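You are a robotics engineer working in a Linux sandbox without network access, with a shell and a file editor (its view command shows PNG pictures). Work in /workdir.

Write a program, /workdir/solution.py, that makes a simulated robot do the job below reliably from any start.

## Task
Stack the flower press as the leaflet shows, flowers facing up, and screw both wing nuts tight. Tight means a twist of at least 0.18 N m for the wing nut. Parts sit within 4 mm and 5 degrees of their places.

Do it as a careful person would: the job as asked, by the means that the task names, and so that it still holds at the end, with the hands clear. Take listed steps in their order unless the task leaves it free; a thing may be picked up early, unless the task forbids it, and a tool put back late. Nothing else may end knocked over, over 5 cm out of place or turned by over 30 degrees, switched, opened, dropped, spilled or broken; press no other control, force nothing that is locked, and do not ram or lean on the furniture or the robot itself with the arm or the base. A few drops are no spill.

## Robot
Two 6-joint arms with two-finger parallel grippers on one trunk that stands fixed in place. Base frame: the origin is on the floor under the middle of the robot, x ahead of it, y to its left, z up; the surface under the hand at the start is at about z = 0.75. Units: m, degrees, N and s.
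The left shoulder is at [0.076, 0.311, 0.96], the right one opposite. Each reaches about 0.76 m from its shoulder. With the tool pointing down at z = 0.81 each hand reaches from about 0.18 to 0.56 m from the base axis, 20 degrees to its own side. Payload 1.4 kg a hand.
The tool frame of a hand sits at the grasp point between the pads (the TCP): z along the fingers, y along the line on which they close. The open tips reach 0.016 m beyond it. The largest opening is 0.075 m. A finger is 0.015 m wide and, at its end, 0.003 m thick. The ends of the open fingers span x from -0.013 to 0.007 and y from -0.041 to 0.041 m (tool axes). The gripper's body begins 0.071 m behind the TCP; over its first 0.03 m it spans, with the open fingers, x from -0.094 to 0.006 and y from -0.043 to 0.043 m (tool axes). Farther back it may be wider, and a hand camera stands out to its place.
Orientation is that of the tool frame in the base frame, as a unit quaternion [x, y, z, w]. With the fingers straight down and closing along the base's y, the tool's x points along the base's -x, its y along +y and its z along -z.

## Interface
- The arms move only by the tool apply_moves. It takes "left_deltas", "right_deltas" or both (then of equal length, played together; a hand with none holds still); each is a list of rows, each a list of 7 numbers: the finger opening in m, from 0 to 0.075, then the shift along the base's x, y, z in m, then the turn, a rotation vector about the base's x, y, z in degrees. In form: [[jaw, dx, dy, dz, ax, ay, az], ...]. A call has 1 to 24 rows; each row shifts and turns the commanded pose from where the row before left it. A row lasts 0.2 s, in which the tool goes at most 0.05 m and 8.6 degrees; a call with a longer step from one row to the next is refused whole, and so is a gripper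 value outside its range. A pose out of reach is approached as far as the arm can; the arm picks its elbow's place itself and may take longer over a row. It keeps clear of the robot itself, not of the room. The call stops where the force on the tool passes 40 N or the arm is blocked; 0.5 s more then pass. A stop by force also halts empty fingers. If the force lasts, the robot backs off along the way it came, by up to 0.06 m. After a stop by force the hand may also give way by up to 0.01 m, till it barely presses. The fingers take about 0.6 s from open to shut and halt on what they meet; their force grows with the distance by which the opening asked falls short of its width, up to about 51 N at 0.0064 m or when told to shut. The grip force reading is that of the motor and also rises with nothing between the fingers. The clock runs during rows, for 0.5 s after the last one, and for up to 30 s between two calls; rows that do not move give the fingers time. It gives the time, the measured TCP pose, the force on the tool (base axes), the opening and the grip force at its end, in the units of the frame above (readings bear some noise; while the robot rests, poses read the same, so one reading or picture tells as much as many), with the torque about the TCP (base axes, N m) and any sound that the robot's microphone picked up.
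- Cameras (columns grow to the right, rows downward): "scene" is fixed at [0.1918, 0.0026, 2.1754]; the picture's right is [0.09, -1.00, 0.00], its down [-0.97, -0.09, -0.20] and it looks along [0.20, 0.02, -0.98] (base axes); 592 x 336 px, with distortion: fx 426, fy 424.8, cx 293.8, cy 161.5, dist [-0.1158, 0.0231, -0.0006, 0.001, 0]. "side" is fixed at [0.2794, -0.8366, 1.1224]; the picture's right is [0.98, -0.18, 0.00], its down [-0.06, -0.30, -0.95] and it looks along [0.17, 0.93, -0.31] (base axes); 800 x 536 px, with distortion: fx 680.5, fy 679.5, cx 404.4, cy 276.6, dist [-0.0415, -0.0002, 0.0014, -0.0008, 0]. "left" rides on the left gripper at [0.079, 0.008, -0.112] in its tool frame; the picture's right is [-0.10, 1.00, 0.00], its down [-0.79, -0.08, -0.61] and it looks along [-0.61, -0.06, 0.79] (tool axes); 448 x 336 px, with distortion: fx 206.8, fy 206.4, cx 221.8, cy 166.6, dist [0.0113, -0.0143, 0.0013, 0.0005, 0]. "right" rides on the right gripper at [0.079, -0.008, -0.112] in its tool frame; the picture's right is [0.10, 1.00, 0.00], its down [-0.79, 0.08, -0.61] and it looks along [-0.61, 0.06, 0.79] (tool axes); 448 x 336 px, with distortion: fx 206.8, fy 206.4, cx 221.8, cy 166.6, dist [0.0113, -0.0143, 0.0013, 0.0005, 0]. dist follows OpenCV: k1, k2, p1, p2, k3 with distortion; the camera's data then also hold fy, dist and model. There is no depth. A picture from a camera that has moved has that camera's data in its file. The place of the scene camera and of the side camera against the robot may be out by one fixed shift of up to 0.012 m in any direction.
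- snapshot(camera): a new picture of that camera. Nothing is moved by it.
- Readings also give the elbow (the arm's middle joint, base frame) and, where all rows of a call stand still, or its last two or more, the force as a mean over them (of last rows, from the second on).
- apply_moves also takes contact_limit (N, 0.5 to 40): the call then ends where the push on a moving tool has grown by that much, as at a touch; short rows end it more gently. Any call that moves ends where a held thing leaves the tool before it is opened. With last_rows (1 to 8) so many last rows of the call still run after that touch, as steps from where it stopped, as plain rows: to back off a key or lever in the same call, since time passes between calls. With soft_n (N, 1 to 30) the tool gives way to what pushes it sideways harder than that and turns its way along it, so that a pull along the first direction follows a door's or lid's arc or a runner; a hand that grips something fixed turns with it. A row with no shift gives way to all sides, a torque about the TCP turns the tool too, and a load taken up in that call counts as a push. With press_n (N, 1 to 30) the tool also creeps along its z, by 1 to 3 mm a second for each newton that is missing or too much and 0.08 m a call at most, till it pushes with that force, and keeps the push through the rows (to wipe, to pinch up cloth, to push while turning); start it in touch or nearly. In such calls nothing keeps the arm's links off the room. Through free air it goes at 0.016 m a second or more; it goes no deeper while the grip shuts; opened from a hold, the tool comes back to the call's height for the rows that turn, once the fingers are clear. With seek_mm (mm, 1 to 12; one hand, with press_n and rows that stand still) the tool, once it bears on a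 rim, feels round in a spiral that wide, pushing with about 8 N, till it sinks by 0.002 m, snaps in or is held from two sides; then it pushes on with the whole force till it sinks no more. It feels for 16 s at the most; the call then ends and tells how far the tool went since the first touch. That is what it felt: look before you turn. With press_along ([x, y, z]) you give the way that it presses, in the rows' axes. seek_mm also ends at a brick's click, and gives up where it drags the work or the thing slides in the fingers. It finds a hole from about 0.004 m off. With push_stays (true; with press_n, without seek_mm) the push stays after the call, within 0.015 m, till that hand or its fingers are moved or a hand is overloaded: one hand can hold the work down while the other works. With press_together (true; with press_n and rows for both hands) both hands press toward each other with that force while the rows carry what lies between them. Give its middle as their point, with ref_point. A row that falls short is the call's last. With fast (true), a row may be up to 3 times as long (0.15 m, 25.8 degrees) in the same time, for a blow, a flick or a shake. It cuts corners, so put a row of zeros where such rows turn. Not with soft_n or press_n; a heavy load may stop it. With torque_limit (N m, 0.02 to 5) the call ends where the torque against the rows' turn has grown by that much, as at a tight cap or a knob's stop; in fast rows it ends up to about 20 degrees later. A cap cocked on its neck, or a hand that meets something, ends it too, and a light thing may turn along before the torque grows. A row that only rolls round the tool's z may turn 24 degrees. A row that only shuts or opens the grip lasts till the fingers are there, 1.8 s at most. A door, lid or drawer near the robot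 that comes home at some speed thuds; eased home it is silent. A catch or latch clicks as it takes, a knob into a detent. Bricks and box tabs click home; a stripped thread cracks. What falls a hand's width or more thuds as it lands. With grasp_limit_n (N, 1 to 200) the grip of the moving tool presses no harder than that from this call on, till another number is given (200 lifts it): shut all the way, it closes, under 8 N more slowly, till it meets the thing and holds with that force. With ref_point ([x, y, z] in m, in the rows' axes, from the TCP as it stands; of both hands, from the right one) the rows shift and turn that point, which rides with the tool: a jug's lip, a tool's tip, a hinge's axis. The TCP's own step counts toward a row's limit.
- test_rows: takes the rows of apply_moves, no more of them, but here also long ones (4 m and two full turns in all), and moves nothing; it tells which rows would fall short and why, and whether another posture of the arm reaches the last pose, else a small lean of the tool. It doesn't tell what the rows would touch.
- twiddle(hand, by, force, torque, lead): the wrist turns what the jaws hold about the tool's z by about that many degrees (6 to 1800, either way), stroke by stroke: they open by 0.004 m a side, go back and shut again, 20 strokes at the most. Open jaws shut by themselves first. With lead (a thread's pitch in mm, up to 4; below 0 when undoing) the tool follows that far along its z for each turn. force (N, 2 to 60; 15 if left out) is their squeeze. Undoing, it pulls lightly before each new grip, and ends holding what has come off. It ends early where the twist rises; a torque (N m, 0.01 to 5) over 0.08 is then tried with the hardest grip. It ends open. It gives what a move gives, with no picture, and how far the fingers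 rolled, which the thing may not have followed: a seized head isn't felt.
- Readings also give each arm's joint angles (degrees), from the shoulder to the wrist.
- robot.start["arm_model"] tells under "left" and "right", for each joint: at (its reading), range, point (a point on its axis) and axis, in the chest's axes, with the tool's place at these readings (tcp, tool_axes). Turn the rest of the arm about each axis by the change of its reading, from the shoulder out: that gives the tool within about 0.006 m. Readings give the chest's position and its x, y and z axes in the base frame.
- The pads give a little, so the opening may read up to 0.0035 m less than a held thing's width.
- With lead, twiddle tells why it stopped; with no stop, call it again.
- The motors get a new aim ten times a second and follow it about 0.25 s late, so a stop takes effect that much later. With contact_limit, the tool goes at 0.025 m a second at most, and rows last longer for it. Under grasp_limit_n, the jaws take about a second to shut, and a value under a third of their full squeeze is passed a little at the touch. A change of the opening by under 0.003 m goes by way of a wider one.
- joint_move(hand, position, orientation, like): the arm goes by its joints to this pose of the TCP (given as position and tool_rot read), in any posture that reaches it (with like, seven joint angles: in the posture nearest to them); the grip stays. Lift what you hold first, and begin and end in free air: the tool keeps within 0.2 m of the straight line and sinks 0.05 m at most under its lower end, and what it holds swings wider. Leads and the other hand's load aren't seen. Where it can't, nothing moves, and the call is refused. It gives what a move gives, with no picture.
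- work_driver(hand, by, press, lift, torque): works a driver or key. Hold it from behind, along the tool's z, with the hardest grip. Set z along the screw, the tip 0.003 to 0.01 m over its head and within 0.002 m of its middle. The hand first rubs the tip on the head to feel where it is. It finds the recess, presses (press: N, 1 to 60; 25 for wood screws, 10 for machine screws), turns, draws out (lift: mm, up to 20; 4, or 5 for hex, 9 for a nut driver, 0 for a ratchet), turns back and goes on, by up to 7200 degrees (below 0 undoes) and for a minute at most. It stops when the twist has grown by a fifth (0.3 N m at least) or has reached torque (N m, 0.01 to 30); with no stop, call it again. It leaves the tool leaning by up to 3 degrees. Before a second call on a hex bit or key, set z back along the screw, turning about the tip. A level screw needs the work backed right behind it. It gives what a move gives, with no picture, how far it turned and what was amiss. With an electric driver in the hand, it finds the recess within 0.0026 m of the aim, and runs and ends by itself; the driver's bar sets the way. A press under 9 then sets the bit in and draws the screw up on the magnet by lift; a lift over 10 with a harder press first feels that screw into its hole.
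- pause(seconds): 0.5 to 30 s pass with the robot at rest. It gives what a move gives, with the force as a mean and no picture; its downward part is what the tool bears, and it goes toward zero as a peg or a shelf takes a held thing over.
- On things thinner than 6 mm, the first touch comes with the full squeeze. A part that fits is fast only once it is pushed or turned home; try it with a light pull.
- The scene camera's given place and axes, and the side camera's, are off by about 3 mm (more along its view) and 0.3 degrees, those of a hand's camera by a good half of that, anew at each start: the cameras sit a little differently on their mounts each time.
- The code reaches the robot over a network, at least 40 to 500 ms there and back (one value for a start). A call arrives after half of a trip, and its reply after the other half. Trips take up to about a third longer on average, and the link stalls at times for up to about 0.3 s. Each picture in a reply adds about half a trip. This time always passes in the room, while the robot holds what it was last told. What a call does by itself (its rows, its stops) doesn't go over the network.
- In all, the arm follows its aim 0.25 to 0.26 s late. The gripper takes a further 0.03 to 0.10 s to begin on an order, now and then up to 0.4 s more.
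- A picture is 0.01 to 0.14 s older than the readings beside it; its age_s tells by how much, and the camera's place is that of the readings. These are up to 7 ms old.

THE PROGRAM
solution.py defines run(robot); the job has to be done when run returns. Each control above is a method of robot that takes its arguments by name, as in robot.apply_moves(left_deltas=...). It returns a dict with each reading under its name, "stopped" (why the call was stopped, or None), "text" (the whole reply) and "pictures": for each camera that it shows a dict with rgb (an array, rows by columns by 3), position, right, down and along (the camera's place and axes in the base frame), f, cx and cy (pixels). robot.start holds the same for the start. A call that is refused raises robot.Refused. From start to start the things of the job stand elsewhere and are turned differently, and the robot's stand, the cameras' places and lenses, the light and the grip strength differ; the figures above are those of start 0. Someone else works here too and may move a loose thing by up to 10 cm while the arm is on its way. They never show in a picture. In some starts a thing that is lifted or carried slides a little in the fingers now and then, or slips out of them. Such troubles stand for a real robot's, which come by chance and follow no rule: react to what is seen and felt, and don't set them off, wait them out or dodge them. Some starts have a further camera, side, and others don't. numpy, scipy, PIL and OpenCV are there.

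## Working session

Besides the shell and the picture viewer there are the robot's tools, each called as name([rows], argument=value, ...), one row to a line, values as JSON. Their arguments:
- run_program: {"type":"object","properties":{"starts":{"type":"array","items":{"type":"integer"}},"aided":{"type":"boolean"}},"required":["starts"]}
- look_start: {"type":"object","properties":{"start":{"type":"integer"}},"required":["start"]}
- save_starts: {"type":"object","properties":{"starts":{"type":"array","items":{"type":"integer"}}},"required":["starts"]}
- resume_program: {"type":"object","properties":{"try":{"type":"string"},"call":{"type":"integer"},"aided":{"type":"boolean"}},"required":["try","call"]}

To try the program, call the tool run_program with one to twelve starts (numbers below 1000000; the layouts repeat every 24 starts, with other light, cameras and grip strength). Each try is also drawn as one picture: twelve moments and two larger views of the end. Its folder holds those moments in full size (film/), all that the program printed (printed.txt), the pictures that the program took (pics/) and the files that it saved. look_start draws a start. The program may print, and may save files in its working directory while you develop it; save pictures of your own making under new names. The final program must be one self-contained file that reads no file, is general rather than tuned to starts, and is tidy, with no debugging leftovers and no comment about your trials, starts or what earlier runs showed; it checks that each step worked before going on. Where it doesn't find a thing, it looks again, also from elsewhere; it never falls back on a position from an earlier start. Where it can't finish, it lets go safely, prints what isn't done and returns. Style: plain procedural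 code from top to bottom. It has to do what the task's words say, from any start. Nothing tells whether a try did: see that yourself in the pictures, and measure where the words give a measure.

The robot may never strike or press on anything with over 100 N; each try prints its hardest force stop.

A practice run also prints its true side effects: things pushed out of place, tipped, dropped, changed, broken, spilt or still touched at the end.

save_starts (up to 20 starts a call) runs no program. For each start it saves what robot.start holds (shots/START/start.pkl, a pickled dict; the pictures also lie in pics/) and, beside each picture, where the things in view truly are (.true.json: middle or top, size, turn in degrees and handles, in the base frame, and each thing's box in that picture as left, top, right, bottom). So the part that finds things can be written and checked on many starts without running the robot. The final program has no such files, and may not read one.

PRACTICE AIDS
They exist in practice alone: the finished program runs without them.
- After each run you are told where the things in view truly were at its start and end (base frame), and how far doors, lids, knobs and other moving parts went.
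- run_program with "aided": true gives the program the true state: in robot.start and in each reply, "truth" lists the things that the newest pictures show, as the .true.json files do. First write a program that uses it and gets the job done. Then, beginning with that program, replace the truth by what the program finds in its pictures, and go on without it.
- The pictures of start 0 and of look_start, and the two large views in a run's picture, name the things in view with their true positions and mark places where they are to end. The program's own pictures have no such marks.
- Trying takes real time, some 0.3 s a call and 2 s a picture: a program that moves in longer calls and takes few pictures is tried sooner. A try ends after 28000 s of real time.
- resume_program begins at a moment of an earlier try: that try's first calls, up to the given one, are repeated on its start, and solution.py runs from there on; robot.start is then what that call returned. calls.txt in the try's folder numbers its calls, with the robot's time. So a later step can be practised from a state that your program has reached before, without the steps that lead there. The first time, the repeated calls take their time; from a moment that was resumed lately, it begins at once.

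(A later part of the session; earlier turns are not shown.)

```bash
cd /workdir; cat src/60_fasten.py src/65_screw.py
```

```text
# ---------------------------------------------------------------- handling washers and wing nuts

def ground_under(view, point):
    """The heights on which a small thing may lie that is seen on the ray through a point."""
    for part in ({'kind': 'board', 'at': state['base'] @ shift(z=stack_height())}, base_part()):
        top = part['at'][2, 3]
        if depth_inside(part, on_level(view, point, top + 0.004)) > -0.002:
            return [top]
    return [TABLE, REST_PLATE, REST_TOP]


def nut_at(view, point, reach):
    """The likeliest wing nut that stands near the ray through a point."""
    return nut_near(view, shift(*on_level(view, point, ground_under(view, point)[0] + RINGS['nut'][2])), reach)


def washer_at(view, point, reach):
    """The likeliest washer near the ray through a point, x across its rest. Its size tells how high it lies."""
    rings = [ring_near(view, 'washer', shift(*on_level(view, point, ground + RINGS['washer'][2])), reach)
             for ground in ground_under(view, point)]
    washer = max(rings, key=lambda ring: ring['fit'])
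    on_rails = washer['at'][2, 3] > REST_TOP
    return {**washer, 'at': washer['at'] @ turn(rest_direction(view, washer) + 90 * (on_rails or state['retry'] % 2))}


def rest_direction(view, washer):
    """The yaw from a washer along its rest, which is reddish."""
    red, _, blue = np.moveaxis(np.log(view['image'] + 8), -1, 0)
    inside = [(x, y, 0) for x in np.linspace(-0.015, 0.067, 12) for y in (-0.014, 0.014)]
    outside = [(x, y, 0) for x in np.linspace(-0.015, 0.067, 12) for y in (-0.024, 0.024)]
    frames = [level(washer['at'], TABLE + 0.005) @ turn(yaw) for yaw in range(0, 360, 4)]
    inner, outer = (sample(red - blue, project(view, np.array([apply(frame, points) for frame in frames])))
                    for points in (inside, outside))
    return 4 * (np.minimum(inner, 0.6).mean(1) - 0.5 * np.minimum(outer, 0.6).mean(1)).argmax()


def small_at(view, part, reach, least):
    """A washer or wing nut as a view shows it near its place; None if it fits less well than asked."""
    found = (nut_at if part['kind'] == 'nut' else washer_at)(view, part['at'][:3, 3], reach)
    return found if found['fit'] > least else None


def look_closely(part):
    return small_at(view_of(part['at'], 0.19), part, 0.015, 0.8 - 0.02 * state['retry'])


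def is_new(part):
    known = [other['at'] for other in state['loose'][part['kind']]] + [bolt_tip(state['base'], side) for side in (1, -1)]
    return min(distance(part['at'], pose) for pose in known) > 0.016


def spot_small(view, kind):
    """Where a view seems to show washers or wing nuts, on the table or on the press."""
    finder, height = find_nuts if kind == 'nut' else find_washers, RINGS[kind][2]
    parts = finder(view, shift(0.52, 0, height + (TABLE if kind == 'nut' else REST_TOP)), (0.66, 1.2))
    if state['stack']:
        parts += finder(view, state['base'] @ shift(z=stack_height() + height), (0.24, 0.09))
    return [part for part in parts if part['fit'] > 0.78 - 0.02 * state['retry']]


def sweep(kind, count):
    """Go over the table with the hands' cameras until so many loose washers or wing nuts are known."""
    for view in itertools.chain(sweep_views(0.27), sweep_views(0.22)):
        for part in spot_small(view, kind):
            part = is_new(part) and look_closely(part)
            if part and is_new(part):
                state['loose'][kind].append(part)
        if len(state['loose'][kind]) >= count:
            return


def look_for(kind, hand):
    """The loose washer or wing nut nearest to an arm, freshly seen."""
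    known = state['loose'][kind]
    for _ in range(4):
        if not known:
            sweep(kind, 1)
        if not known:
            break
        known.sort(key=lambda part: -radius_of(hand, part['at']))
        part = look_closely(known.pop())
        if part:
            known.append(part)
            return part
    raise Trouble(f'no loose {kind} is to be seen')


def pinch(kind, heading, pitch):
    """The tool pose, in the frame of a washer or wing nut, that has its ring between the fingertips."""
    below = 0.0045 - 0.003 * np.sin(np.radians(pitch)) if kind == 'nut' else 0.0
    return shift(z=-below) @ hang(heading, pitch) @ shift(x=0.001, z=0.004 - TIP)


def pinch_scores(hand, part, pitch, sways):
    """The grips of one pitch on a small part, and how good each is."""
    grips = np.array([pinch(part['kind'], end + sway, pitch) for end in (0, 180) for sway in sways])
    poses = part['at'] @ grips
    clear = clear_of_press(poses) & clear_of_press(poses, FINGER_BALLS)
    return grips, comfort(hand, poses, 0.02) - 0.25 * np.abs(np.tile(sways, 2)) - 1000 * ~clear


def held_ring(view):
    """Where the held washer or wing nut is in a view of its hand; it may have slid."""
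    held = state['held']
    if width_of(view['camera']) < 0.004:
        raise Trouble(f"the {held['kind']} slipped out of the fingers")
    whole, frame = {**view, 'clear': np.ones_like(view['clear'])}, view['tool'] @ held['at']
    found = nut_near(view, frame, 0.005, 0.00025) if held['kind'] == 'nut' else ring_near(whole, 'washer', frame, 0.005)
    if found['fit'] < 0.45:
        raise Trouble(f"the {held['kind']} is not seen in the fingers")
    frame[:3, 3] = found['at'][:3, 3]
    held['at'] = inverse(view['tool']) @ frame
    return frame


def pick_small(hand, part, grip):
    """Take a washer or wing nut: feel for what it lies on, look once more and shut the fingers on its ring."""
    kind = part['kind']
    ground = part['at'][2, 3] - RINGS[kind][2]
    floor = REST_PLATE if abs(ground - REST_TOP) < 0.0005 else ground
    clearance = apply(part['at'] @ grip, (0.004, 0, TIP))[2] - floor
    opening = 0.03 + 0.012 * abs(grip[0, 1])

    def grip_pose(lift):
        return raised(hand, part['at'] @ grip, lift)

    def look_again():
        seen_now = small_at(take_view(hand), part, 0.012, 0.58)
        if not seen_now or kind == 'nut' and abs(wrap(yaw_of(seen_now['at']) - yaw_of(part['at']), 180)) > 20:
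            raise Trouble(f'the {kind} is not where it was seen')
        part['at'][:2, 3] = seen_now['at'][:2, 3]

    travel(hand, grip_pose(0.045), jaw=opening)
    look_again()
    touch_down(hand, grip_pose(-clearance))
    move(hand, grip_pose(0.035), speed=0.1, settle=2)
    look_again()
    grasp(hand, kind, grip_pose(max(-clearance, 0)), opening)
    state['loose'][kind][:] = [other for other in state['loose'][kind] if other is not part]
    state['held'] = {'kind': kind, 'hand': hand, 'from': part['at'], 'grip': tool_at(hand),
                     'at': inverse(tool_at(hand)) @ part['at'] @ shift(z=0.001 * (kind == 'washer'))}
    state['held']['at'][1, 3] = 0
    rise(hand, 0.05)


def see_tip(view, side, just_seen=False):
    """The tip of a bolt, told by the edges of the press; the hole or the washer at its foot shows if those were mistaken."""
    held, last = state['held'], bolt_tip(state['base'], side)
    tip = bolt_tip(see_base(view, level(state['base'], BASE_TOP), just_seen=just_seen), side)
    tip[:3, 3] = on_level(view, tip[:3, 3], BASE_TOP + BOLT_HEIGHT)
    radius, _, height = (HOLE_RADIUS, 0, 0) if held and held['kind'] == 'washer' else RINGS['washer']
    if held:
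        view = without(view, *(apply(view['tool'] @ held['at'], body) for body in solids(held['kind'])), margin=2)
    foot, fit = round_on_wood(view, np.r_[tip[:2, 3], BASE_TOP + stack_height() + height], radius, 0.01)
    sure = shift(*foot) if fit > 0.33 else last if just_seen else tip
    if distance(sure, tip) > 0.0035:
        tip[:2, 3] = sure[:2, 3]
    state['base'] = level(tip @ shift(-side * BOLT_X), BASE_TOP)
    return tip[:3, 3]


def onto_bolt(hand, side, heading):
    """Bring the held washer or wing nut down over a bolt, with the hand at this heading."""
    held = state['held']
    thickness = RINGS[held['kind']][2]

    def gap_now(just_seen=True):
        view = take_view(hand)
        hole, tip = apply(held_ring(view), (0, 0, -thickness)), see_tip(view, side, just_seen)
        if (tool_at(hand) - aim_of(hand))[2, 3] > 0.009 and hole[2] > tip[2] + 0.001:
            seemed, hole = hole, on_level(view, hole, tip[2])
            held['at'] = inverse(view['tool']) @ shift(*hole - seemed) @ view['tool'] @ held['at']
        return hole - tip

    def on_tip():
        tool = turn(heading - yaw_of(held['grip'])) @ held['grip']
        tool[:3, 3] += bolt_tip(state['base'], side)[:3, 3] - apply(tool @ held['at'], (0, 0, -thickness))
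        return tool

    travel(hand, shift(z=0.03) @ on_tip(), speed=0.15)
    gap_now(just_seen=False)
    if held['kind'] == 'washer':
        lowest = min(apply(on_tip(), (0.004, 0, TIP))[2], BASE_TOP + BOLT_HEIGHT)
        touch = shift(*state['base'][:2, 0] * -0.032 * side, BASE_TOP + stack_height() - lowest) @ on_tip()
    else:
        touch = on_tip() @ shift(y=0.0045)
    touch_down(hand, touch)
    move(hand, shift(z=0.025) @ touch, shift(z=0.02) @ on_tip(), speed=0.1, settle=1)
    find_bolt(hand, gap_now, 0.0008, *((0.013, 0.0042) if held['kind'] == 'washer' else (0.011, 0.0013)))


def washer_is_on(view, side):
    seat = shift(*see_tip(view, side)[:2], BASE_TOP + stack_height() + RINGS['washer'][2])
    return ring_near(view, 'washer', seat, 0.002)['fit'] > 0.65


def put_on_washer(side):
    if state['retry'] and washer_is_on(view_of(bolt_tip(state['base'], side), 0.16), side):
        return
    tip, options = bolt_tip(state['base'], side), []
    washer = look_for('washer', 'left' if tip[1, 3] > 0 else 'right')
    for hand, pitch in itertools.product(SIDE, (0, 8, 16, 24, 32)):
        grips, scores = pinch_scores(hand, washer, pitch, (0, 12, -12, 24, -24))
        headings = azimuth_of(hand, tip) + np.arange(-90, 91, 10)
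        places = np.array([shift(*tip[:3, 3]) @ pinch('washer', heading, pitch) for heading in headings])
        there = comfort(hand, places, 0.03) - 0.03 * np.abs(wrap(headings - yaw_of(tip) - 90 - 90 * side))
        options.append((scores.max() + there.max() - 0.5 * pitch, hand, grips[scores.argmax()], headings[there.argmax()]))
    score, hand, grip, heading = max(options, key=lambda option: option[0])
    if score < -100:
        raise Trouble('the washer is out of reach')
    park(PARTNER[hand])
    pick_small(hand, washer, grip)
    onto_bolt(hand, side, heading)
    let_go(hand, 0.034)
    if not washer_is_on(take_view(hand), side):
        raise Trouble('the washer does not lie round the bolt')


# ---------------------------------------------------------------- screwing on the wing nuts

def nut_seat():
    """The height of the top of a wing nut's boss when it has run down."""
    return BASE_TOP + stack_height() + RINGS['washer'][2] + RINGS['nut'][2]


def plan_strokes(side):
    """The hand that turns the nut on a bolt, its pitch, and the heading in the middle of its strokes."""
    tip, options = bolt_tip(state['base'], side), []
    for hand, pitch in itertools.product(SIDE, range(0, 31, 5)):
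        middle = azimuth_of(hand, tip)
        poses = np.array([shift(*tip[:3, 3]) @ pinch('nut', middle + sway, pitch) for sway in range(-95, 96, 19)])
        options.append((comfort(hand, poses, 0.02).min() - 0.8 * pitch - 20 * radius_of(hand, tip), hand, pitch, middle))
    score, hand, pitch, middle = max(options)
    if score < -100:
        raise Trouble('the bolt is out of reach')
    return hand, pitch, middle


def fetch_nut(nut, turner, pitch):
    """Move a wing nut to a spot on the table or on the press where the hand that is to turn it can take it."""
    room = cv2.distanceTransform(bare_table(survey()[0]).astype(np.uint8), cv2.DIST_L2, 3) * MAP_STEP
    spots = map_grid()[::10, ::10][((room > 0.035) & footprint(base_part(), 0.2) & ~footprint(base_part(), 0.05))[::10, ::10]]
    spots = [*apply(state['base'], [(x, 0, stack_height()) for x in (0, -0.025, 0.025)]), *spots]
    spots = np.array([shift(*spot) @ shift(z=RINGS['nut'][2]) for spot in spots])

    def access(hand, lean):
        poses = spots[:, None] @ np.array([pinch('nut', heading, lean) for heading in range(0, 360, 15)])
        return poses, comfort(hand, poses, 0.03) - 1000 * ~(clear_of_press(poses) & clear_of_press(poses, FINGER_BALLS))

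    again = access(turner, pitch)[1]
    again = ndimage.minimum_filter1d(np.maximum(again, np.roll(again, 12, axis=1)), 3, mode='wrap')
    again -= 20 * np.linalg.norm(spots[:, None, :2, 3] - state['base'][:2, 3], axis=-1)
    options = []
    for hand, lean in itertools.product(SIDE, (0, 10, 20, 30, 36, 42, 46)):
        grips, first = pinch_scores(hand, nut, lean, range(-60, 61, 10))
        places, second = access(hand, lean)
        best = np.unravel_index((second + again).argmax(), second.shape)
        options.append((first.max() + (second + again)[best] - 0.3 * lean, hand, grips[first.argmax()], places[best], best[0]))
    score, hand, grip, place, spot = max(options, key=lambda option: option[0])
    if score < -100:
        hand = min(SIDE, key=lambda hand: radius_of(hand, nut['at']))
        drag(hand, nut, 0.08 * (shoulder(hand)[:2] - nut['at'][:2, 3]) / radius_of(hand, nut['at']))
        return
    pick_small(hand, nut, grip)
    nut['at'] = level(place @ state['held']['at'], spots[spot, 2, 3])
    put_down(hand, nut['at'])
    state['loose']['nut'].append(nut)


def bear_on(hand, pose, force):
    follow(hand, [nudge(aim_of(hand), bearing_down(hand, pose, force), aim_of(hand), t) for t in [*eased(8), 1]])


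def stroke_poses(side, step):
    """The poses that turn the held nut clockwise by steps, as far as the wrist goes."""
    nut, axis = state['nuts'][side], shift(*bolt_tip(state['base'], side)[:2, 3])
    start = tool_at(nut['hand'])
    angle = max(wrap(yaw_of(start) - nut['middle']) + 90, 1)
    return [axis @ turn(-a) @ inverse(axis) @ start for a in np.linspace(0, angle, int(angle / step) + 2)]


def stroke(side, force):
    """Turn the held nut as far as the wrist goes, pressing on it. True if it met resistance on the way."""
    nut = state['nuts'][side]
    hand, poses = nut['hand'], stroke_poses(side, 8)
    bear_on(hand, poses[0], force)
    stopped = follow(hand, [bearing_down(hand, pose, force) for pose in poses[1:]], torque_limit=0.12)
    turns = (wrap(yaw_of(poses[0]) - yaw_of(tool_at(hand)) - 90) + 90) / 360
    nut['height'] = max(nut['height'] - THREAD_PITCH * turns, nut_seat())
    return stopped is not None


def release_nut(side):
    nut = state['nuts'][side]
    bear_on(nut['hand'], tool_at(nut['hand']), 0)
    nut['wings'] = yaw_of(tool_at(nut['hand']))
    set_jaw(nut['hand'], 0.05)


def nut_on_bolt(view, side):
    """The yaw of the wings of the nut on a bolt; None if a view shows none there."""
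    found = nut_near(view, shift(*see_tip(view, side)[:2], state['nuts'][side]['height']), 0.004, 0.00025)
    return yaw_of(found['at']) if found['fit'] > 0.5 else None


def take_nut(side):
    """Swing back over the nut on a bolt and take it along its wings. False if it is not there."""
    nut = state['nuts'][side]
    hand = nut['hand']

    def heading():
        return nut['middle'] + 15 + wrap(nut['wings'] - nut['middle'] - 15, 180)

    def grip_pose(heading, lift):
        place = shift(*bolt_tip(state['base'], side)[:2, 3], nut['height'] + lift)
        return place @ pinch('nut', heading, nut['pitch'])

    if distance(tool_at(hand), bolt_tip(state['base'], side)) > 0.02:
        park(PARTNER[hand])
        travel(hand, grip_pose(heading(), 0.03), jaw=0.05)
        nut['felt_at'] = np.inf
    now = nut['middle'] + wrap(yaw_of(tool_at(hand)) - nut['middle'])
    follow(hand, [grip_pose(now + (heading() - now) * t, 0.025) for t in [0, *eased(20), 1]])
    wings = nut_on_bolt(take_view(hand), side)
    if wings is None:
        move(hand, grip_pose(nut['middle'], 0.06), settle=2)
        wings = nut_on_bolt(take_view(hand), side)
    if wings is None:
        return False
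    if abs(wrap(wings - nut['wings'], 180)) > 8:
        nut['wings'] = wings
    if abs(heading() - nut['felt_at']) > 30:
        nut['felt_at'], state['jaw'][hand] = heading(), 0.034
        move(hand, grip_pose(heading(), 0.025))
        touch_down(hand, grip_pose(heading(), BASE_TOP + stack_height() + RINGS['nut'][2] - nut['height']))
    grasp(hand, 'nut', grip_pose(heading(), 0.004), 0.03)
    return True


def put_on_nut(side):
    """Set a wing nut on a bolt and give it its first half turn."""
    state['nuts'].pop(side, None)
    hand, pitch, middle = plan_strokes(side)
    for _ in range(5):
        nut = look_for('nut', hand)
        grips, scores = pinch_scores(hand, nut, pitch, (0, 8, -8, 16, -16))
        if scores.max() > -100:
            break
        fetch_nut(nut, hand, pitch)
    else:
        raise Trouble('the wing nut is out of reach')
    park(PARTNER[hand])
    pick_small(hand, nut, grips[scores.argmax()])
    onto_bolt(hand, side, middle + 90)
    state['nuts'][side] = {'hand': hand, 'pitch': pitch, 'middle': middle, 'felt_at': middle + 90, 'tight': False,
                           'height': (tool_at(hand) @ state['held']['at'])[2, 3]}
    state['held'] = None
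    stroke(side, 5)
    release_nut(side)


def tighten(side):
    """Turn the held nut on in small steps. True once it is tight, False at the end of the wrist's way.

    The hand bears down hard, so that the press does not turn on the table. The torque asked of the
    wrist is well over the nut's due, as the friction of joints and fingertips is read with it.
    """
    hand, poses = state['nuts'][side]['hand'], stroke_poses(side, 4)
    bear_on(hand, poses[0], HOLD_DOWN)
    torques = [0.0] * 12
    for pose in poses[1:]:
        if follow(hand, [bearing_down(hand, pose, HOLD_DOWN)] * 3):
            raise Trouble('the hand was stopped while tightening')
        torques.append(state['reply'][hand + '_moment'][2])
        if np.mean(torques[-2:]) > TIGHT or np.mean(torques[-12:]) > 0.8 * TIGHT:
            print(f'A wing nut is tight: the wrist reads {torques[-1]:.2f} N m')
            return True
    return False


def screw_down(side):
    """Put a wing nut on a bolt and run it down by half turns, until it is tight."""
    for _ in range(26):
        if side not in state['nuts'] or not take_nut(side):
            put_on_nut(side)
            continue
        nut = state['nuts'][side]
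        nut['tight'] = (nut['tight'] or stroke(side, 12)) and tighten(side)
        release_nut(side)
        if nut['tight']:
            return rise(nut['hand'], 0.06)
    raise Trouble('the wing nut does not run down the bolt')
```

```bash
cd /workdir; cat src/50_stack.py src/80_run.py src/25_table.py src/95_dev.py probes/hooks.py probes/full.py
```

```text
# ---------------------------------------------------------------- putting a hole over a bolt

def next_aim(misses, clearance):
    """The likeliest place for a hole to drop on its bolt, given the measured places where it did not."""
    grid = np.stack(np.meshgrid(*[np.linspace(-0.004, 0.004, 33)] * 2), -1)
    odds = 1 / (1 + (grid ** 2).sum(-1) / 0.0012 ** 2) ** 2
    for miss in misses:
        odds *= 1 - 0.7 * np.exp(-(((grid - miss) ** 2).sum(-1) / clearance ** 2) ** 2)
    return grid.reshape(-1, 2)[ndimage.gaussian_filter(odds, 3).argmax()]


def peck(hand, low, stroke):
    """Go up, round and straight down to a pose. On the same way, friction leaves about the same error."""
    high = shift(z=stroke) @ low
    aside = shift(*turn(azimuth_of(hand, low))[:2, :2] @ (-0.005, 0.005))
    move(hand, shift(z=high[2, 3] - aim_of(hand)[2, 3]) @ aim_of(hand), aside @ high, high, low, speed=0.06, settle=1)


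def find_bolt(hand, gap_now, clearance, depth, sink):
    """Peck at a bolt until the held thing's hole sinks over it, by up to depth.

    gap_now() measures the way from the bolt's tip to the hole. The first peck ends in the air.
    """
    centred = shift(*-gap_now()) @ aim_of(hand)
    peck(hand, shift(z=0.006) @ centred, 0.016)
    centred = shift(*-gap_now()) @ aim_of(hand)
    misses = []
    for attempt in range(20):
        aim = next_aim(misses, clearance)
        peck(hand, shift(*aim, -depth) @ centred, depth + 0.012)
        gap = gap_now()
        if gap[2] < -sink and np.linalg.norm(gap[:2]) < 0.004:
            return
        misses.append(gap[:2])
        centred = shift(*(aim - gap[:2]) * max(0.3, 1 / (attempt + 1.4))) @ centred
    raise Trouble(f"the {state['held']['kind']} does not go on the bolt")


# ---------------------------------------------------------------- stacking

def watch_far_bolt(hand):
    """Bring a hand's camera to look in along the base at the far bolt; gives the base as it sees it."""
    tip = bolt_tip(state['base'], 1)
    leans = list(itertools.product(range(-70, 71, 10), (-45, -35)))
    poses = np.array([sighting(hand, tip[:3, 3], yaw_of(tip) + aside, pitch, 0.21) for aside, pitch in leans])
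    scores = comfort(hand, poses, 0.02) - [0.2 * (abs(aside) + pitch) for aside, pitch in leans]
    travel(hand, within_reach(hand, poses[scores.argmax()]), height=0.9, jaw=OPEN)
    return see_base(take_view(hand), state['base'])


def held_over_base(hand, just_seen=True):
    """The held part's pose on the base, as its own hand's camera sees the near ends of both."""
    view = take_view(hand)
    part = held_fit(view)
    state['base'] = see_base(view, level(state['base'], BASE_TOP), corners(part, 0.001), just_seen=just_seen)
    return inverse(state['base']) @ part['at']


def seen_from_far_end(hand, kind, pose):
    """Make a part's pose on the base exact at the far end, with the watching hand's camera."""
    view = take_view(hand)
    part = {'kind': kind, 'at': state['watched'] @ pose}
    state['watched'] = see_base(view, state['watched'], *([corners(part, 0.003)] if state['held'] else []))
    part['at'] = state['watched'] @ pose
    freedom = spread([0.4, 0.5, 1.5], [1.5, 2, 1])
    starts = [part['at'] @ shift(-BOLT_X) @ spin(1, -tilt) @ turn(yaw) @ shift(BOLT_X)
              for tilt in np.radians([0, 3, -3, 7, 11]) for yaw in (0, 1.5, -1.5)]
    fits = [refine(view, {**part, 'at': start}, freedom, (4, 2.5, 2), -BOLT_X) for start in starts]
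    fit = max(fits, key=lambda fit: np.nansum(fit['sides'] * [1, 0, 0.5, 0.5, 1]))
    if not np.any(fit['sides'][[0, 4]] > 0.55):
        raise Trouble(f'the far end of the {kind} is not seen')
    return inverse(state['watched']) @ fit['at']


def hole_gaps(kind, pose):
    """The ways from the near and the far bolt's tip to the holes in a part's underside."""
    return np.array([apply(pose, (x, 0, -SIZE[kind][2])) - (x, 0, BOLT_HEIGHT) for x in (-BOLT_X, BOLT_X)])


def hole_pose(kind, height, tilt=3.5):
    """A part's pose on the base with its near hole at a height over the bolt's tip and its far end raised."""
    return shift(-BOLT_X, 0, BOLT_HEIGHT + height) @ spin(1, -np.radians(tilt)) @ shift(BOLT_X, 0, SIZE[kind][2])


def lay_on_bolts(hand):
    """Thread the held part on the near bolt, then on the far one, and let it down."""
    kind, watcher = state['held']['kind'], PARTNER[hand]

    def measure(just_seen=True):
        return seen_from_far_end(watcher, kind, held_over_base(hand, just_seen))

    def corrected(pose, wanted):
        goal = state['base'] @ wanted @ inverse(state['base'] @ pose) @ tool_at(hand)
        return nudge(aim_of(hand), goal, tool_at(hand))

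    state['watched'] = watch_far_bolt(watcher)
    beside = shift(y=-0.085 * SIDE[hand]) @ hole_pose(kind, 0.03)
    travel(hand, state['base'] @ beside @ inverse(state['held']['at']), 0.85, speed=0.15)
    held_fit(take_view(hand))
    move(hand, corrected(held_over_base(hand, just_seen=False), hole_pose(kind, 0.022)), speed=0.1, settle=1)
    move(hand, corrected(measure(just_seen=False), hole_pose(kind, 0.014)), speed=0.08, settle=1)
    find_bolt(hand, lambda: state['base'][:3, :3] @ hole_gaps(kind, held_over_base(hand))[0], 0.001, 0.007, 0.0025)

    pose = measure()
    for attempt in range(10):
        if hole_gaps(kind, pose)[1, 2] < -0.0045:
            break
        if attempt:
            move(hand, shift(z=0.016) @ aim_of(hand), speed=0.05, settle=1)
            pose = measure()
        if hole_gaps(kind, pose)[0, 2] > -0.001:
            raise Trouble(f'the {kind} came off the near bolt')
        move(hand, corrected(pose, hole_pose(kind, hole_gaps(kind, pose)[0, 2])), speed=0.04)
        for _ in range(3):
            move(hand, shift(z=-0.02 - hole_gaps(kind, pose)[0, 2]) @ aim_of(hand), speed=0.04, settle=1)
            pose = measure()
            if np.any(hole_gaps(kind, pose)[:, 2] < (-0.0175, -0.0045)):
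                break
    else:
        raise Trouble(f'the {kind} does not go on the far bolt')

    lowest = stack_height() - BOLT_HEIGHT + max(0.0095 - SIZE[kind][2], 0.001)
    move(hand, corrected(pose, hole_pose(kind, min(lowest, hole_gaps(kind, pose)[0, 2]), tilt=1)), speed=0.04, settle=1)
    let_go(hand)
    state['stack'].append(kind)
    state['top'], state['placer'] = shift(z=stack_height()), (hand, aim_of(hand))


def pat_down():
    """Pat both ends of the stack with the shut fingers."""
    for hand in SIDE:
        park(PARTNER[hand])
        spot = facing_away(hand, state['base']) @ shift(-0.06, 0, stack_height())
        poses = np.array([spot @ hang(heading, 15) @ shift(z=-TIP) for heading in range(-90, 91, 15)])
        pose = poses[comfort(hand, poses, 0.05).argmax()]
        travel(hand, raised(hand, pose, 0.05), jaw=0.0)
        move(hand, shift(z=-0.008) @ pose, raised(hand, pose, 0.06), speed=0.05)


def check_top():
    """Make sure from both ends that the top part lies flat and square on the stack, and note just where."""
    (hand, above), kind, seat = state['placer'], state['stack'][-1], shift(z=stack_height())
    if state['retry']:
        pat_down()
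        state['watched'] = watch_far_bolt(PARTNER[hand])
        travel(hand, raised(hand, above, 0.015 * state['retry']), jaw=OPEN)
    view = take_view(hand)
    base = see_base(view, level(state['base'], BASE_TOP))
    state['base'] = level(base, BASE_TOP)
    near = refine(view, {'kind': kind, 'at': base @ seat}, spread([1.5, 1, 0.5], [0.2, 0.2, 0.4]), (3, 2, 2))
    far = hole_gaps(kind, seen_from_far_end(PARTNER[hand], kind, seat))[1] - hole_gaps(kind, seat)[1]
    if not np.any(near['sides'][[1, 4]] > 0.4) or np.abs(far[:2]).max() > 0.004 or far[2] > 0.012:
        raise Trouble(f'the {kind} does not lie flat on the stack')
    offsets = np.clip([(hole_gaps(kind, inverse(base) @ near['at']) - hole_gaps(kind, seat))[0], far], -0.001, 0.001)
    state['top'] = seat @ shift(*offsets.mean(0)[:2]) @ spin(2, (offsets[1, 1] - offsets[0, 1]) / (2 * BOLT_X))


def plan_transfer(hand, part):
    """The best grip for taking a part to the bolts: its score, the grip, and the base turned to match."""
    grips, strains = grip_choices()
    ends = np.array([turn(0 if grip[0, 0] < 0 else 180) for grip in grips])
    first = comfort(hand, part['at'] @ grips, 0.015) - strains - 1000 * ~clear_of_press(part['at'] @ grips)
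    base = facing_away(hand, state['base'])
    scores = first + 1.5 * comfort(hand, base @ shift(z=stack_height() + 0.01) @ ends @ grips, 0.05)
    return scores.max(), grips[scores.argmax()], base


def stack_part(kind):
    """Find the nearest part of a kind, pull it into reach if need be, and put it on the bolts."""
    if state['retry'] and not state['stack']:
        place_base()
    for _ in range(4):
        parts = loose_parts(kind)
        choices = [(hand, part) for hand in SIDE for part in parts if part['kind'] == kind]
        hand, part = min(choices, key=lambda choice: radius_of(choice[0], choice[1]['at']))
        score, grip, base = plan_transfer(hand, part)
        if score > -9 or radius_of(hand, part['at']) < 0.47 or not pull_closer(
                hand, part, [base_part(), *(other for other in parts if other is not part)]):
            break
    if score < -100:
        raise Trouble(f'the {kind} is out of reach')
    state['base'] = base
    pick_up(hand, inspect(hand, part, grip), grip)
    lay_on_bolts(hand)


# ---------------------------------------------------------------- the job

def find_base():
    """Look for the base in the scene camera's picture, unless it still is where it was."""
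    scene, parts = survey()
    if 'base' in state and sound(refine(scene, press_at(scene, state['base']), spread(2, 0.5), (2, 1.5))):
        return
    bases = [part['at'] for part in parts if part['kind'] == 'base']
    if not bases:
        raise Trouble('the base is not to be seen')
    yaw = yaw_of(state.get('base', np.eye(4)))
    state['base'] = shift(*bases[0][:2, 3], BASE_TOP) @ turn(yaw + wrap(yaw_of(bases[0]) - yaw, 180))


def get_ready():
    scene, parts = survey()
    if not any(part['kind'] == 'base' for part in parts):
        raise Trouble('the base is not to be seen')
    find_edges(scene)
    calibrate(*survey())
    find_base()


def free_the_blotters():
    for _ in range(4):
        scene, parts = survey()
        board = next((part for part in parts if part['kind'] == 'board'), None)
        if not board:
            raise Trouble('the board is not to be seen')
        if {part['kind'] for part in parts if not part['covered']} >= set(BLOTTERS):
            return
        bare = bare_table(scene)
        goal, _ = choose_work_place(bare | footprint(base_part(), 0.012))
        clear_board(board, bare & ~footprint({'kind': 'base', 'at': goal}, 0.02))
    raise Trouble('the blotters are not all to be seen')


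def place_base():
    find_base()
    goal, cost = choose_work_place(bare_table(survey()[0]) | footprint(base_part(), 0.012))
    if work_costs(state['base'][None])[0] > cost + 3:
        carry_base(goal)


def recover():
    """Lay down what is held, and take both hands up and away."""
    held = state['held']
    try:
        if held and held['kind'] != 'base' and width_of(held['hand']) > 0.004:
            rise(held['hand'], 0.05)
            put_down(held['hand'], held['from'])
    except Trouble as trouble:
        print(f"While laying down the {held['kind']}: {trouble}")
    state['held'] = None
    for hand in SIDE:
        follow(hand, path(hand, aim_of(hand), tool_at(hand), 0.05))
        set_jaw(hand, min(width_of(hand) + 0.014, OPEN))
        follow(hand, path(hand, aim_of(hand), raised(hand, aim_of(hand), 0.06 * (tool_at(hand)[2, 3] < 0.87)), 0.1))


def run(robot):
    begin(robot)
    steps = [('calibrating', get_ready), ('looking for the wing nuts', sweep, 'nut', 2),
             ('clearing the blotters', free_the_blotters), ('placing the base', place_base)]
    for kind in LEAFLET_ORDER:
        steps += [(f'stacking the {kind}', stack_part, kind), (f'checking the {kind}', check_top)]
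    steps += [('putting on a washer', put_on_washer, side) for side in (-1, 1)]
    steps += [('screwing on a wing nut', screw_down, side) for side in (-1, 1)]
    steps += [('trying a wing nut again', screw_down, side) for side in (-1, 1)]
    for number, (name, step, *arguments) in enumerate(steps):
        for state['retry'] in range(7):
            try:
                if state['retry'] and 'base' in state:
                    find_base()
                step(*arguments)
                break
            except (Trouble, robot.Refused, ValueError, IndexError, cv2.error) as trouble:
                print(f'While {name}: {trouble}')
                recover()
        else:
            print('Not done:', ', '.join(name for name, *_ in steps[number:]))
            return
def map_points(pixels):
    return np.asarray(pixels)[..., ::-1] * MAP_STEP + MAP_MIDDLE - np.array(MAP_SIZE) / 2


def map_grid():
    rows, columns = (round(size / MAP_STEP) + 1 for size in MAP_SIZE)
    x, y = np.moveaxis(map_points(np.dstack(np.meshgrid(np.arange(columns), np.arange(rows)))), -1, 0)
    return np.dstack([x, y, np.full(x.shape, TABLE)])


def disc(diameter):
    return cv2.getStructuringElement(cv2.MORPH_ELLIPSE, (int(diameter / MAP_STEP) | 1,) * 2)


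def shade_and_tint(image):
    shade = np.log(image + 8)
    return shade.mean(-1), shade - shade.mean(-1, keepdims=True)


def oddness(image, ground):
    """How unlike its background each pixel is."""
    (shade, tint), (ground_shade, ground_tint) = shade_and_tint(image), shade_and_tint(ground)
    return np.hypot(shade - ground_shade, 3 * np.linalg.norm(tint - ground_tint, axis=-1))


def table_colour(view):
    """The map of a view, where it shows anything, and where that is of the table's colour."""
    image, valid = table_map(view, TABLE + 0.005)
    image = cv2.GaussianBlur(image, (0, 0), 1)
    dark = light_and_dark(image, valid)[1]
    x, y, _ = np.moveaxis(map_grid(), -1, 0)
    tint = shade_and_tint(image)[1]
    usual = np.median(tint[dark & (np.abs(x - 0.52) < 0.16) & (np.abs(y) < 0.4)], axis=0)
    return image, valid, dark & (np.linalg.norm(tint - usual, axis=2) < 0.1)


def find_edges(view):
    """Note the table's near edge, and its left edge, where the wall stands."""
    _, valid, like_table = table_colour(view)
    labels, _ = ndimage.label(cv2.morphologyEx(like_table.astype(np.uint8), cv2.MORPH_OPEN, disc(0.016)))
    wide = (labels > 0) & (np.bincount(labels.ravel())[labels] * MAP_STEP ** 2 > 0.02)
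    x, y, _ = np.moveaxis(map_grid(), -1, 0)
    across, along = np.abs(x - 0.56) < 0.18, (np.abs(y) > 0.15) & (np.abs(y + 0.06) < 0.36)
    state['wall'] = max(state['wall'], y[0, (wide & across).sum(0) > 0.35 * (valid & across).sum(0) + 10][-1])
    state['near_edge'] = x[(wide & along).sum(1) > 0.2 * (valid & along).sum(1) + 5, 0][0]


def odd_map(view):
    """How unlike bare table each place on the map looks; 1 where it is hidden or off the table."""
    image, valid, like_table = table_colour(view)
    weight = cv2.GaussianBlur(like_table.astype(np.float32), (0, 0), 10) + 1e-6
    odd = oddness(image, cv2.GaussianBlur(image * like_table[..., None], (0, 0), 10) / weight[..., None])
    x, y, _ = np.moveaxis(map_grid(), -1, 0)
    odd[(weight < 0.05) | ~valid | (x < state['near_edge']) | (y > state['wall'] - 0.01)] = 1
    return np.minimum(odd, 1)


def footprint(part, margin):
    return depth_inside(part, map_grid()) > -margin


def bare_table(*views):
    """Where one of the views shows bare table and no wing nut is known to stand."""
    bare = np.any([odd_map(view) < 0.3 for view in views], axis=0)
    bare = cv2.morphologyEx(bare.astype(np.uint8), cv2.MORPH_CLOSE, disc(0.007)) > 0
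    for nut in state['loose']['nut']:
        bare &= np.linalg.norm(map_grid() - nut['at'][:3, 3], axis=2) > 0.024
    return bare


def free_places(kind, bare, least):
    """Poses for a part on the bare table, and the gap that each leaves to other things."""
    room = cv2.distanceTransform(bare.astype(np.uint8), cv2.DIST_L2, 3) * MAP_STEP
    middles = map_grid()[::3, ::4][room[::3, ::4] > SIZE[kind][1] / 2 + least]
    middles = middles[middles[:, 0] < 0.66] + [0, 0, SIZE[kind][2]]
    points = face_points({'kind': kind, 'at': np.eye(4)}, count=(15, 5))
    places, gaps = [], []
    for yaw in range(0, 180, 6):
        gap = sample(room, map_pixels(middles[:, None] + apply(turn(yaw), points)), cv2.BORDER_CONSTANT).min(1)
        poses = np.tile(turn(yaw), ((gap > least).sum(), 1, 1))
        poses[:, :3, 3] = middles[gap > least]
        places.append(poses)
        gaps.append(gap[gap > least])
    return np.concatenate(places), np.concatenate(gaps)
# ---- development hooks
import pickle, sys, time
sys.path.insert(0,'/workdir/tools')
from dev import kind_of
LOG=[]; CALLS=[]; DEV={'calls':0}
def say(*a): print('[%d %.0fs]'%(DEV['calls'],state['reply']['t']),*a,flush=True,file=open('say.txt','a'))
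def mm(x): return (np.asarray(x)*1000).round(1).tolist()
def tw(x): return mm(x[:3])+np.degrees(x[3:]).round(2).tolist()
class Tap:
    def __init__(s,robot): s.r=robot; s.start=robot.start; s.Refused=robot.Refused
    def snapshot(s,camera):
        o=s.r.snapshot(camera=camera); DEV['calls']+=1; DEV['truth']=o.get('truth')
        LOG.append(dict(cam=camera,pic={k:v for k,v in o['pictures'][camera].items() if k!='rgb'},truth=o.get('truth'),call=DEV['calls'],tag=sys._getframe(2).f_code.co_name,
                        r={k:v for k,v in state['reply'].items() if k not in('pictures','text','arm_model')},errors=dict(state['errors']),scene_twist=state['scene_twist'],extra=__import__('copy').deepcopy({k:state.get(k) for k in('base','watched','held','stack','wall','near_edge','loose','top','nuts')})))
        return o
    def __getattr__(s,n):
        def f(**k):
            o=getattr(s.r,n)(**k); DEV['calls']+=1
            fr=sys._getframe(1); names=[]
            while fr and len(names)<7: names.append(fr.f_code.co_name); fr=fr.f_back
            CALLS.append(dict(call=DEV['calls'],k={a:(np.float32(b) if 'deltas' in a else b) for a,b in k.items()},by=names,cmd=dict(state['command']),errors=dict(state['errors']),r={a:b for a,b in o.items() if a not in('pictures','arm_model','truth','text')}))
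            for l in o['text'].split('\n'):
                if any(w in l for w in('ound','heard','thud','click','crack')): say('SOUND',l[:150])
            if o['stopped']: say('STOP',o['stopped'])
            if n=='joint_move': say('RESYNC',names[1:5]); CALLS.pop()
            return o
        return f
def save_log(): pickle.dump(dict(log=LOG,calls=CALLS,mount=state['mount']),open('log.pkl','wb'))
def checkpoint(name):
    move('left',aim_of('left'))
    pickle.dump(({k:v for k,v in state.items() if k not in('robot','reply')},DEV['calls']),open('ck_%s.pkl'%name,'wb')); say('checkpoint',name)
def restore(robot,path):
    s,DEV['calls']=pickle.load(open(path,'rb')); state.update(s,robot=Tap(robot),reply=robot.start)
def true_things(kind): return [t for t in DEV['truth'] or [] if kind_of(t)==kind]
def vs_truth(part):
    T=true_things(part['kind'])
    if not T: return None
    t=min(T,key=lambda t:np.linalg.norm(part['at'][:2,3]-t['centre'][:2])); z=.765 if part['kind']=='base' else t['centre'][2]+t['size'][2]/2
    return mm(part['at'][:3,3]-[*t['centre'][:2],z])+[round(float(wrap(yaw_of(part['at'])-t['yaw'],180)),1)]
def show_parts(parts): say([(p['kind'],int(p['covered'])) for p in parts])
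_la=look_at
def look_at(hand,part,freedom):
    f=_la(hand,part,freedom); say('look',hand,part['kind'],f and ('%.2f'%f['fit'],tw(untwist(inverse(part['at'])@f['at'])))); return f
_hb=held_over_base
def held_over_base(hand,just_seen=True):
    p=_hb(hand,just_seen); say('own',mm(hole_gaps(state['held']['kind'],p)),'lag',mm((tool_at(hand)-aim_of(hand))[:3,3])); return p
_sf=seen_from_far_end
def seen_from_far_end(hand,kind,pose):
    p=_sf(hand,kind,pose); T=[t for t in true_things(kind) if np.linalg.norm(t['centre'][:2]-state['base'][:2,3])<.03]
    say('   far',mm(hole_gaps(kind,p)),T and max(T,key=lambda t:t['centre'][2])['foot_top_z']); return p
_pt=plan_transfer
def plan_transfer(hand,part):
    o=_pt(hand,part); say('plan',hand,part['kind'],'r %.3f score %.1f'%(radius_of(hand,part['at']),o[0]),to_polar(hand,part['at']@o[1])[3:].round()); return o
_dr=drag
def drag(hand,part,way): say('drag',part['kind'],mm(way)); _dr(hand,part,way)
_hr=held_ring
def held_ring(view):
    r=_hr(view); DEV['ring']=r; return r
_rn=ring_near
def ring_near(view,kind,frame,reach):
    r=_rn(view,kind,frame,reach); DEV['rfit']=r['fit']; return r
_np=nut_near
def nut_near(view,frame,reach,step=0.0005):
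    r=_np(view,frame,reach,step); DEV['rfit']=r['fit']
    if not state['held'] and step<0.0004: say(' nut on bolt %.2f'%r['fit'],mm((r['at']-frame)[:2,3]),round(wrap(yaw_of(r['at'])-yaw_of(view['tool']),180)))
    return r
_st=see_tip
def see_tip(view,side,*a):
    t=_st(view,side,*a); h=state['held']
    if h and 'ring' in DEV: say(' ring-tip',mm(DEV['ring'][:3,3]-t),'fit %.2f'%DEV['rfit'],'held',mm(h['at'][:3,3]),'lag',mm((tool_at(h['hand'])-aim_of(h['hand']))[:3,3]))
    return t
_sa=small_at
def small_at(view,part,reach,least):
    f=_sa(view,part,reach,least); say('small',view['camera'],part['kind'],f and ('%.2f'%f['fit'],mm(f['at'][:3,3]),round(yaw_of(f['at'])),vs_truth(f))); return f
_ps=pick_small
def pick_small(hand,part,grip):
    say('pick',hand,to_polar(hand,part['at']@grip)[3:].round()); _ps(hand,part,grip); say('width',width_of(hand))
def truth_line(*kinds): return [(t['centre'],t['yaw']) for t in DEV['truth'] or [] if kind_of(t) in kinds and (t['centre'][2]>.79 or kind_of(t)=='base')]
_stroke=stroke
def stroke(side,force):
    n=state['nuts'][side]; hand=n['hand']; z0=tool_at(hand)[2,3]; o=_stroke(side,force); r=state['reply']
    say('stroke',o,'z',mm([z0,tool_at(hand)[2,3],n['height']]),'yaw',round(wrap(yaw_of(tool_at(hand))-n['middle'])),'M',r[hand+'_moment'],'F',r[hand+'_wrist_force'],'w',width_of(hand),truth_line('nut','base')); return o
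_tg=tighten
def tighten(side):
    n=state['nuts'][side]; hand=n['hand']; c=len(CALLS); o=_tg(side)
    say('tight',o,[x['r'][hand+'_moment'][2] for x in CALLS[c:]],'F',state['reply'][hand+'_wrist_force'],truth_line('nut','base')); return o
def stepper(f):
    def g(*a):
        f(*a)
        DEV['n']=DEV.get('n',0)+1; checkpoint('%02d'%DEV['n'])
    return g
get_ready,free_the_blotters,place_base,check_top,put_on_washer,screw_down=map(stepper,(get_ready,free_the_blotters,place_base,check_top,put_on_washer,screw_down))
_td=touch_down
def touch_down(hand,touch):
    z=state['errors'][hand][12]; _td(hand,touch); say('touch',hand,'excess',mm(z-state['errors'][hand][12]),'lag',mm((tool_at(hand)-aim_of(hand))[:3,3]))
_rc=recover
def recover():
    say('TROUBLE',sys.exc_info()[1]); DEV['troubles']=DEV.get('troubles',0)+1
    if DEV['calls']>1400 or DEV['troubles']>DEV.get('most',5): raise KeyboardInterrupt
    _rc()
_run=run
def run(robot):
    try: _run(Tap(robot))
    except KeyboardInterrupt: say('GAVE UP')
    finally: save_log()
```

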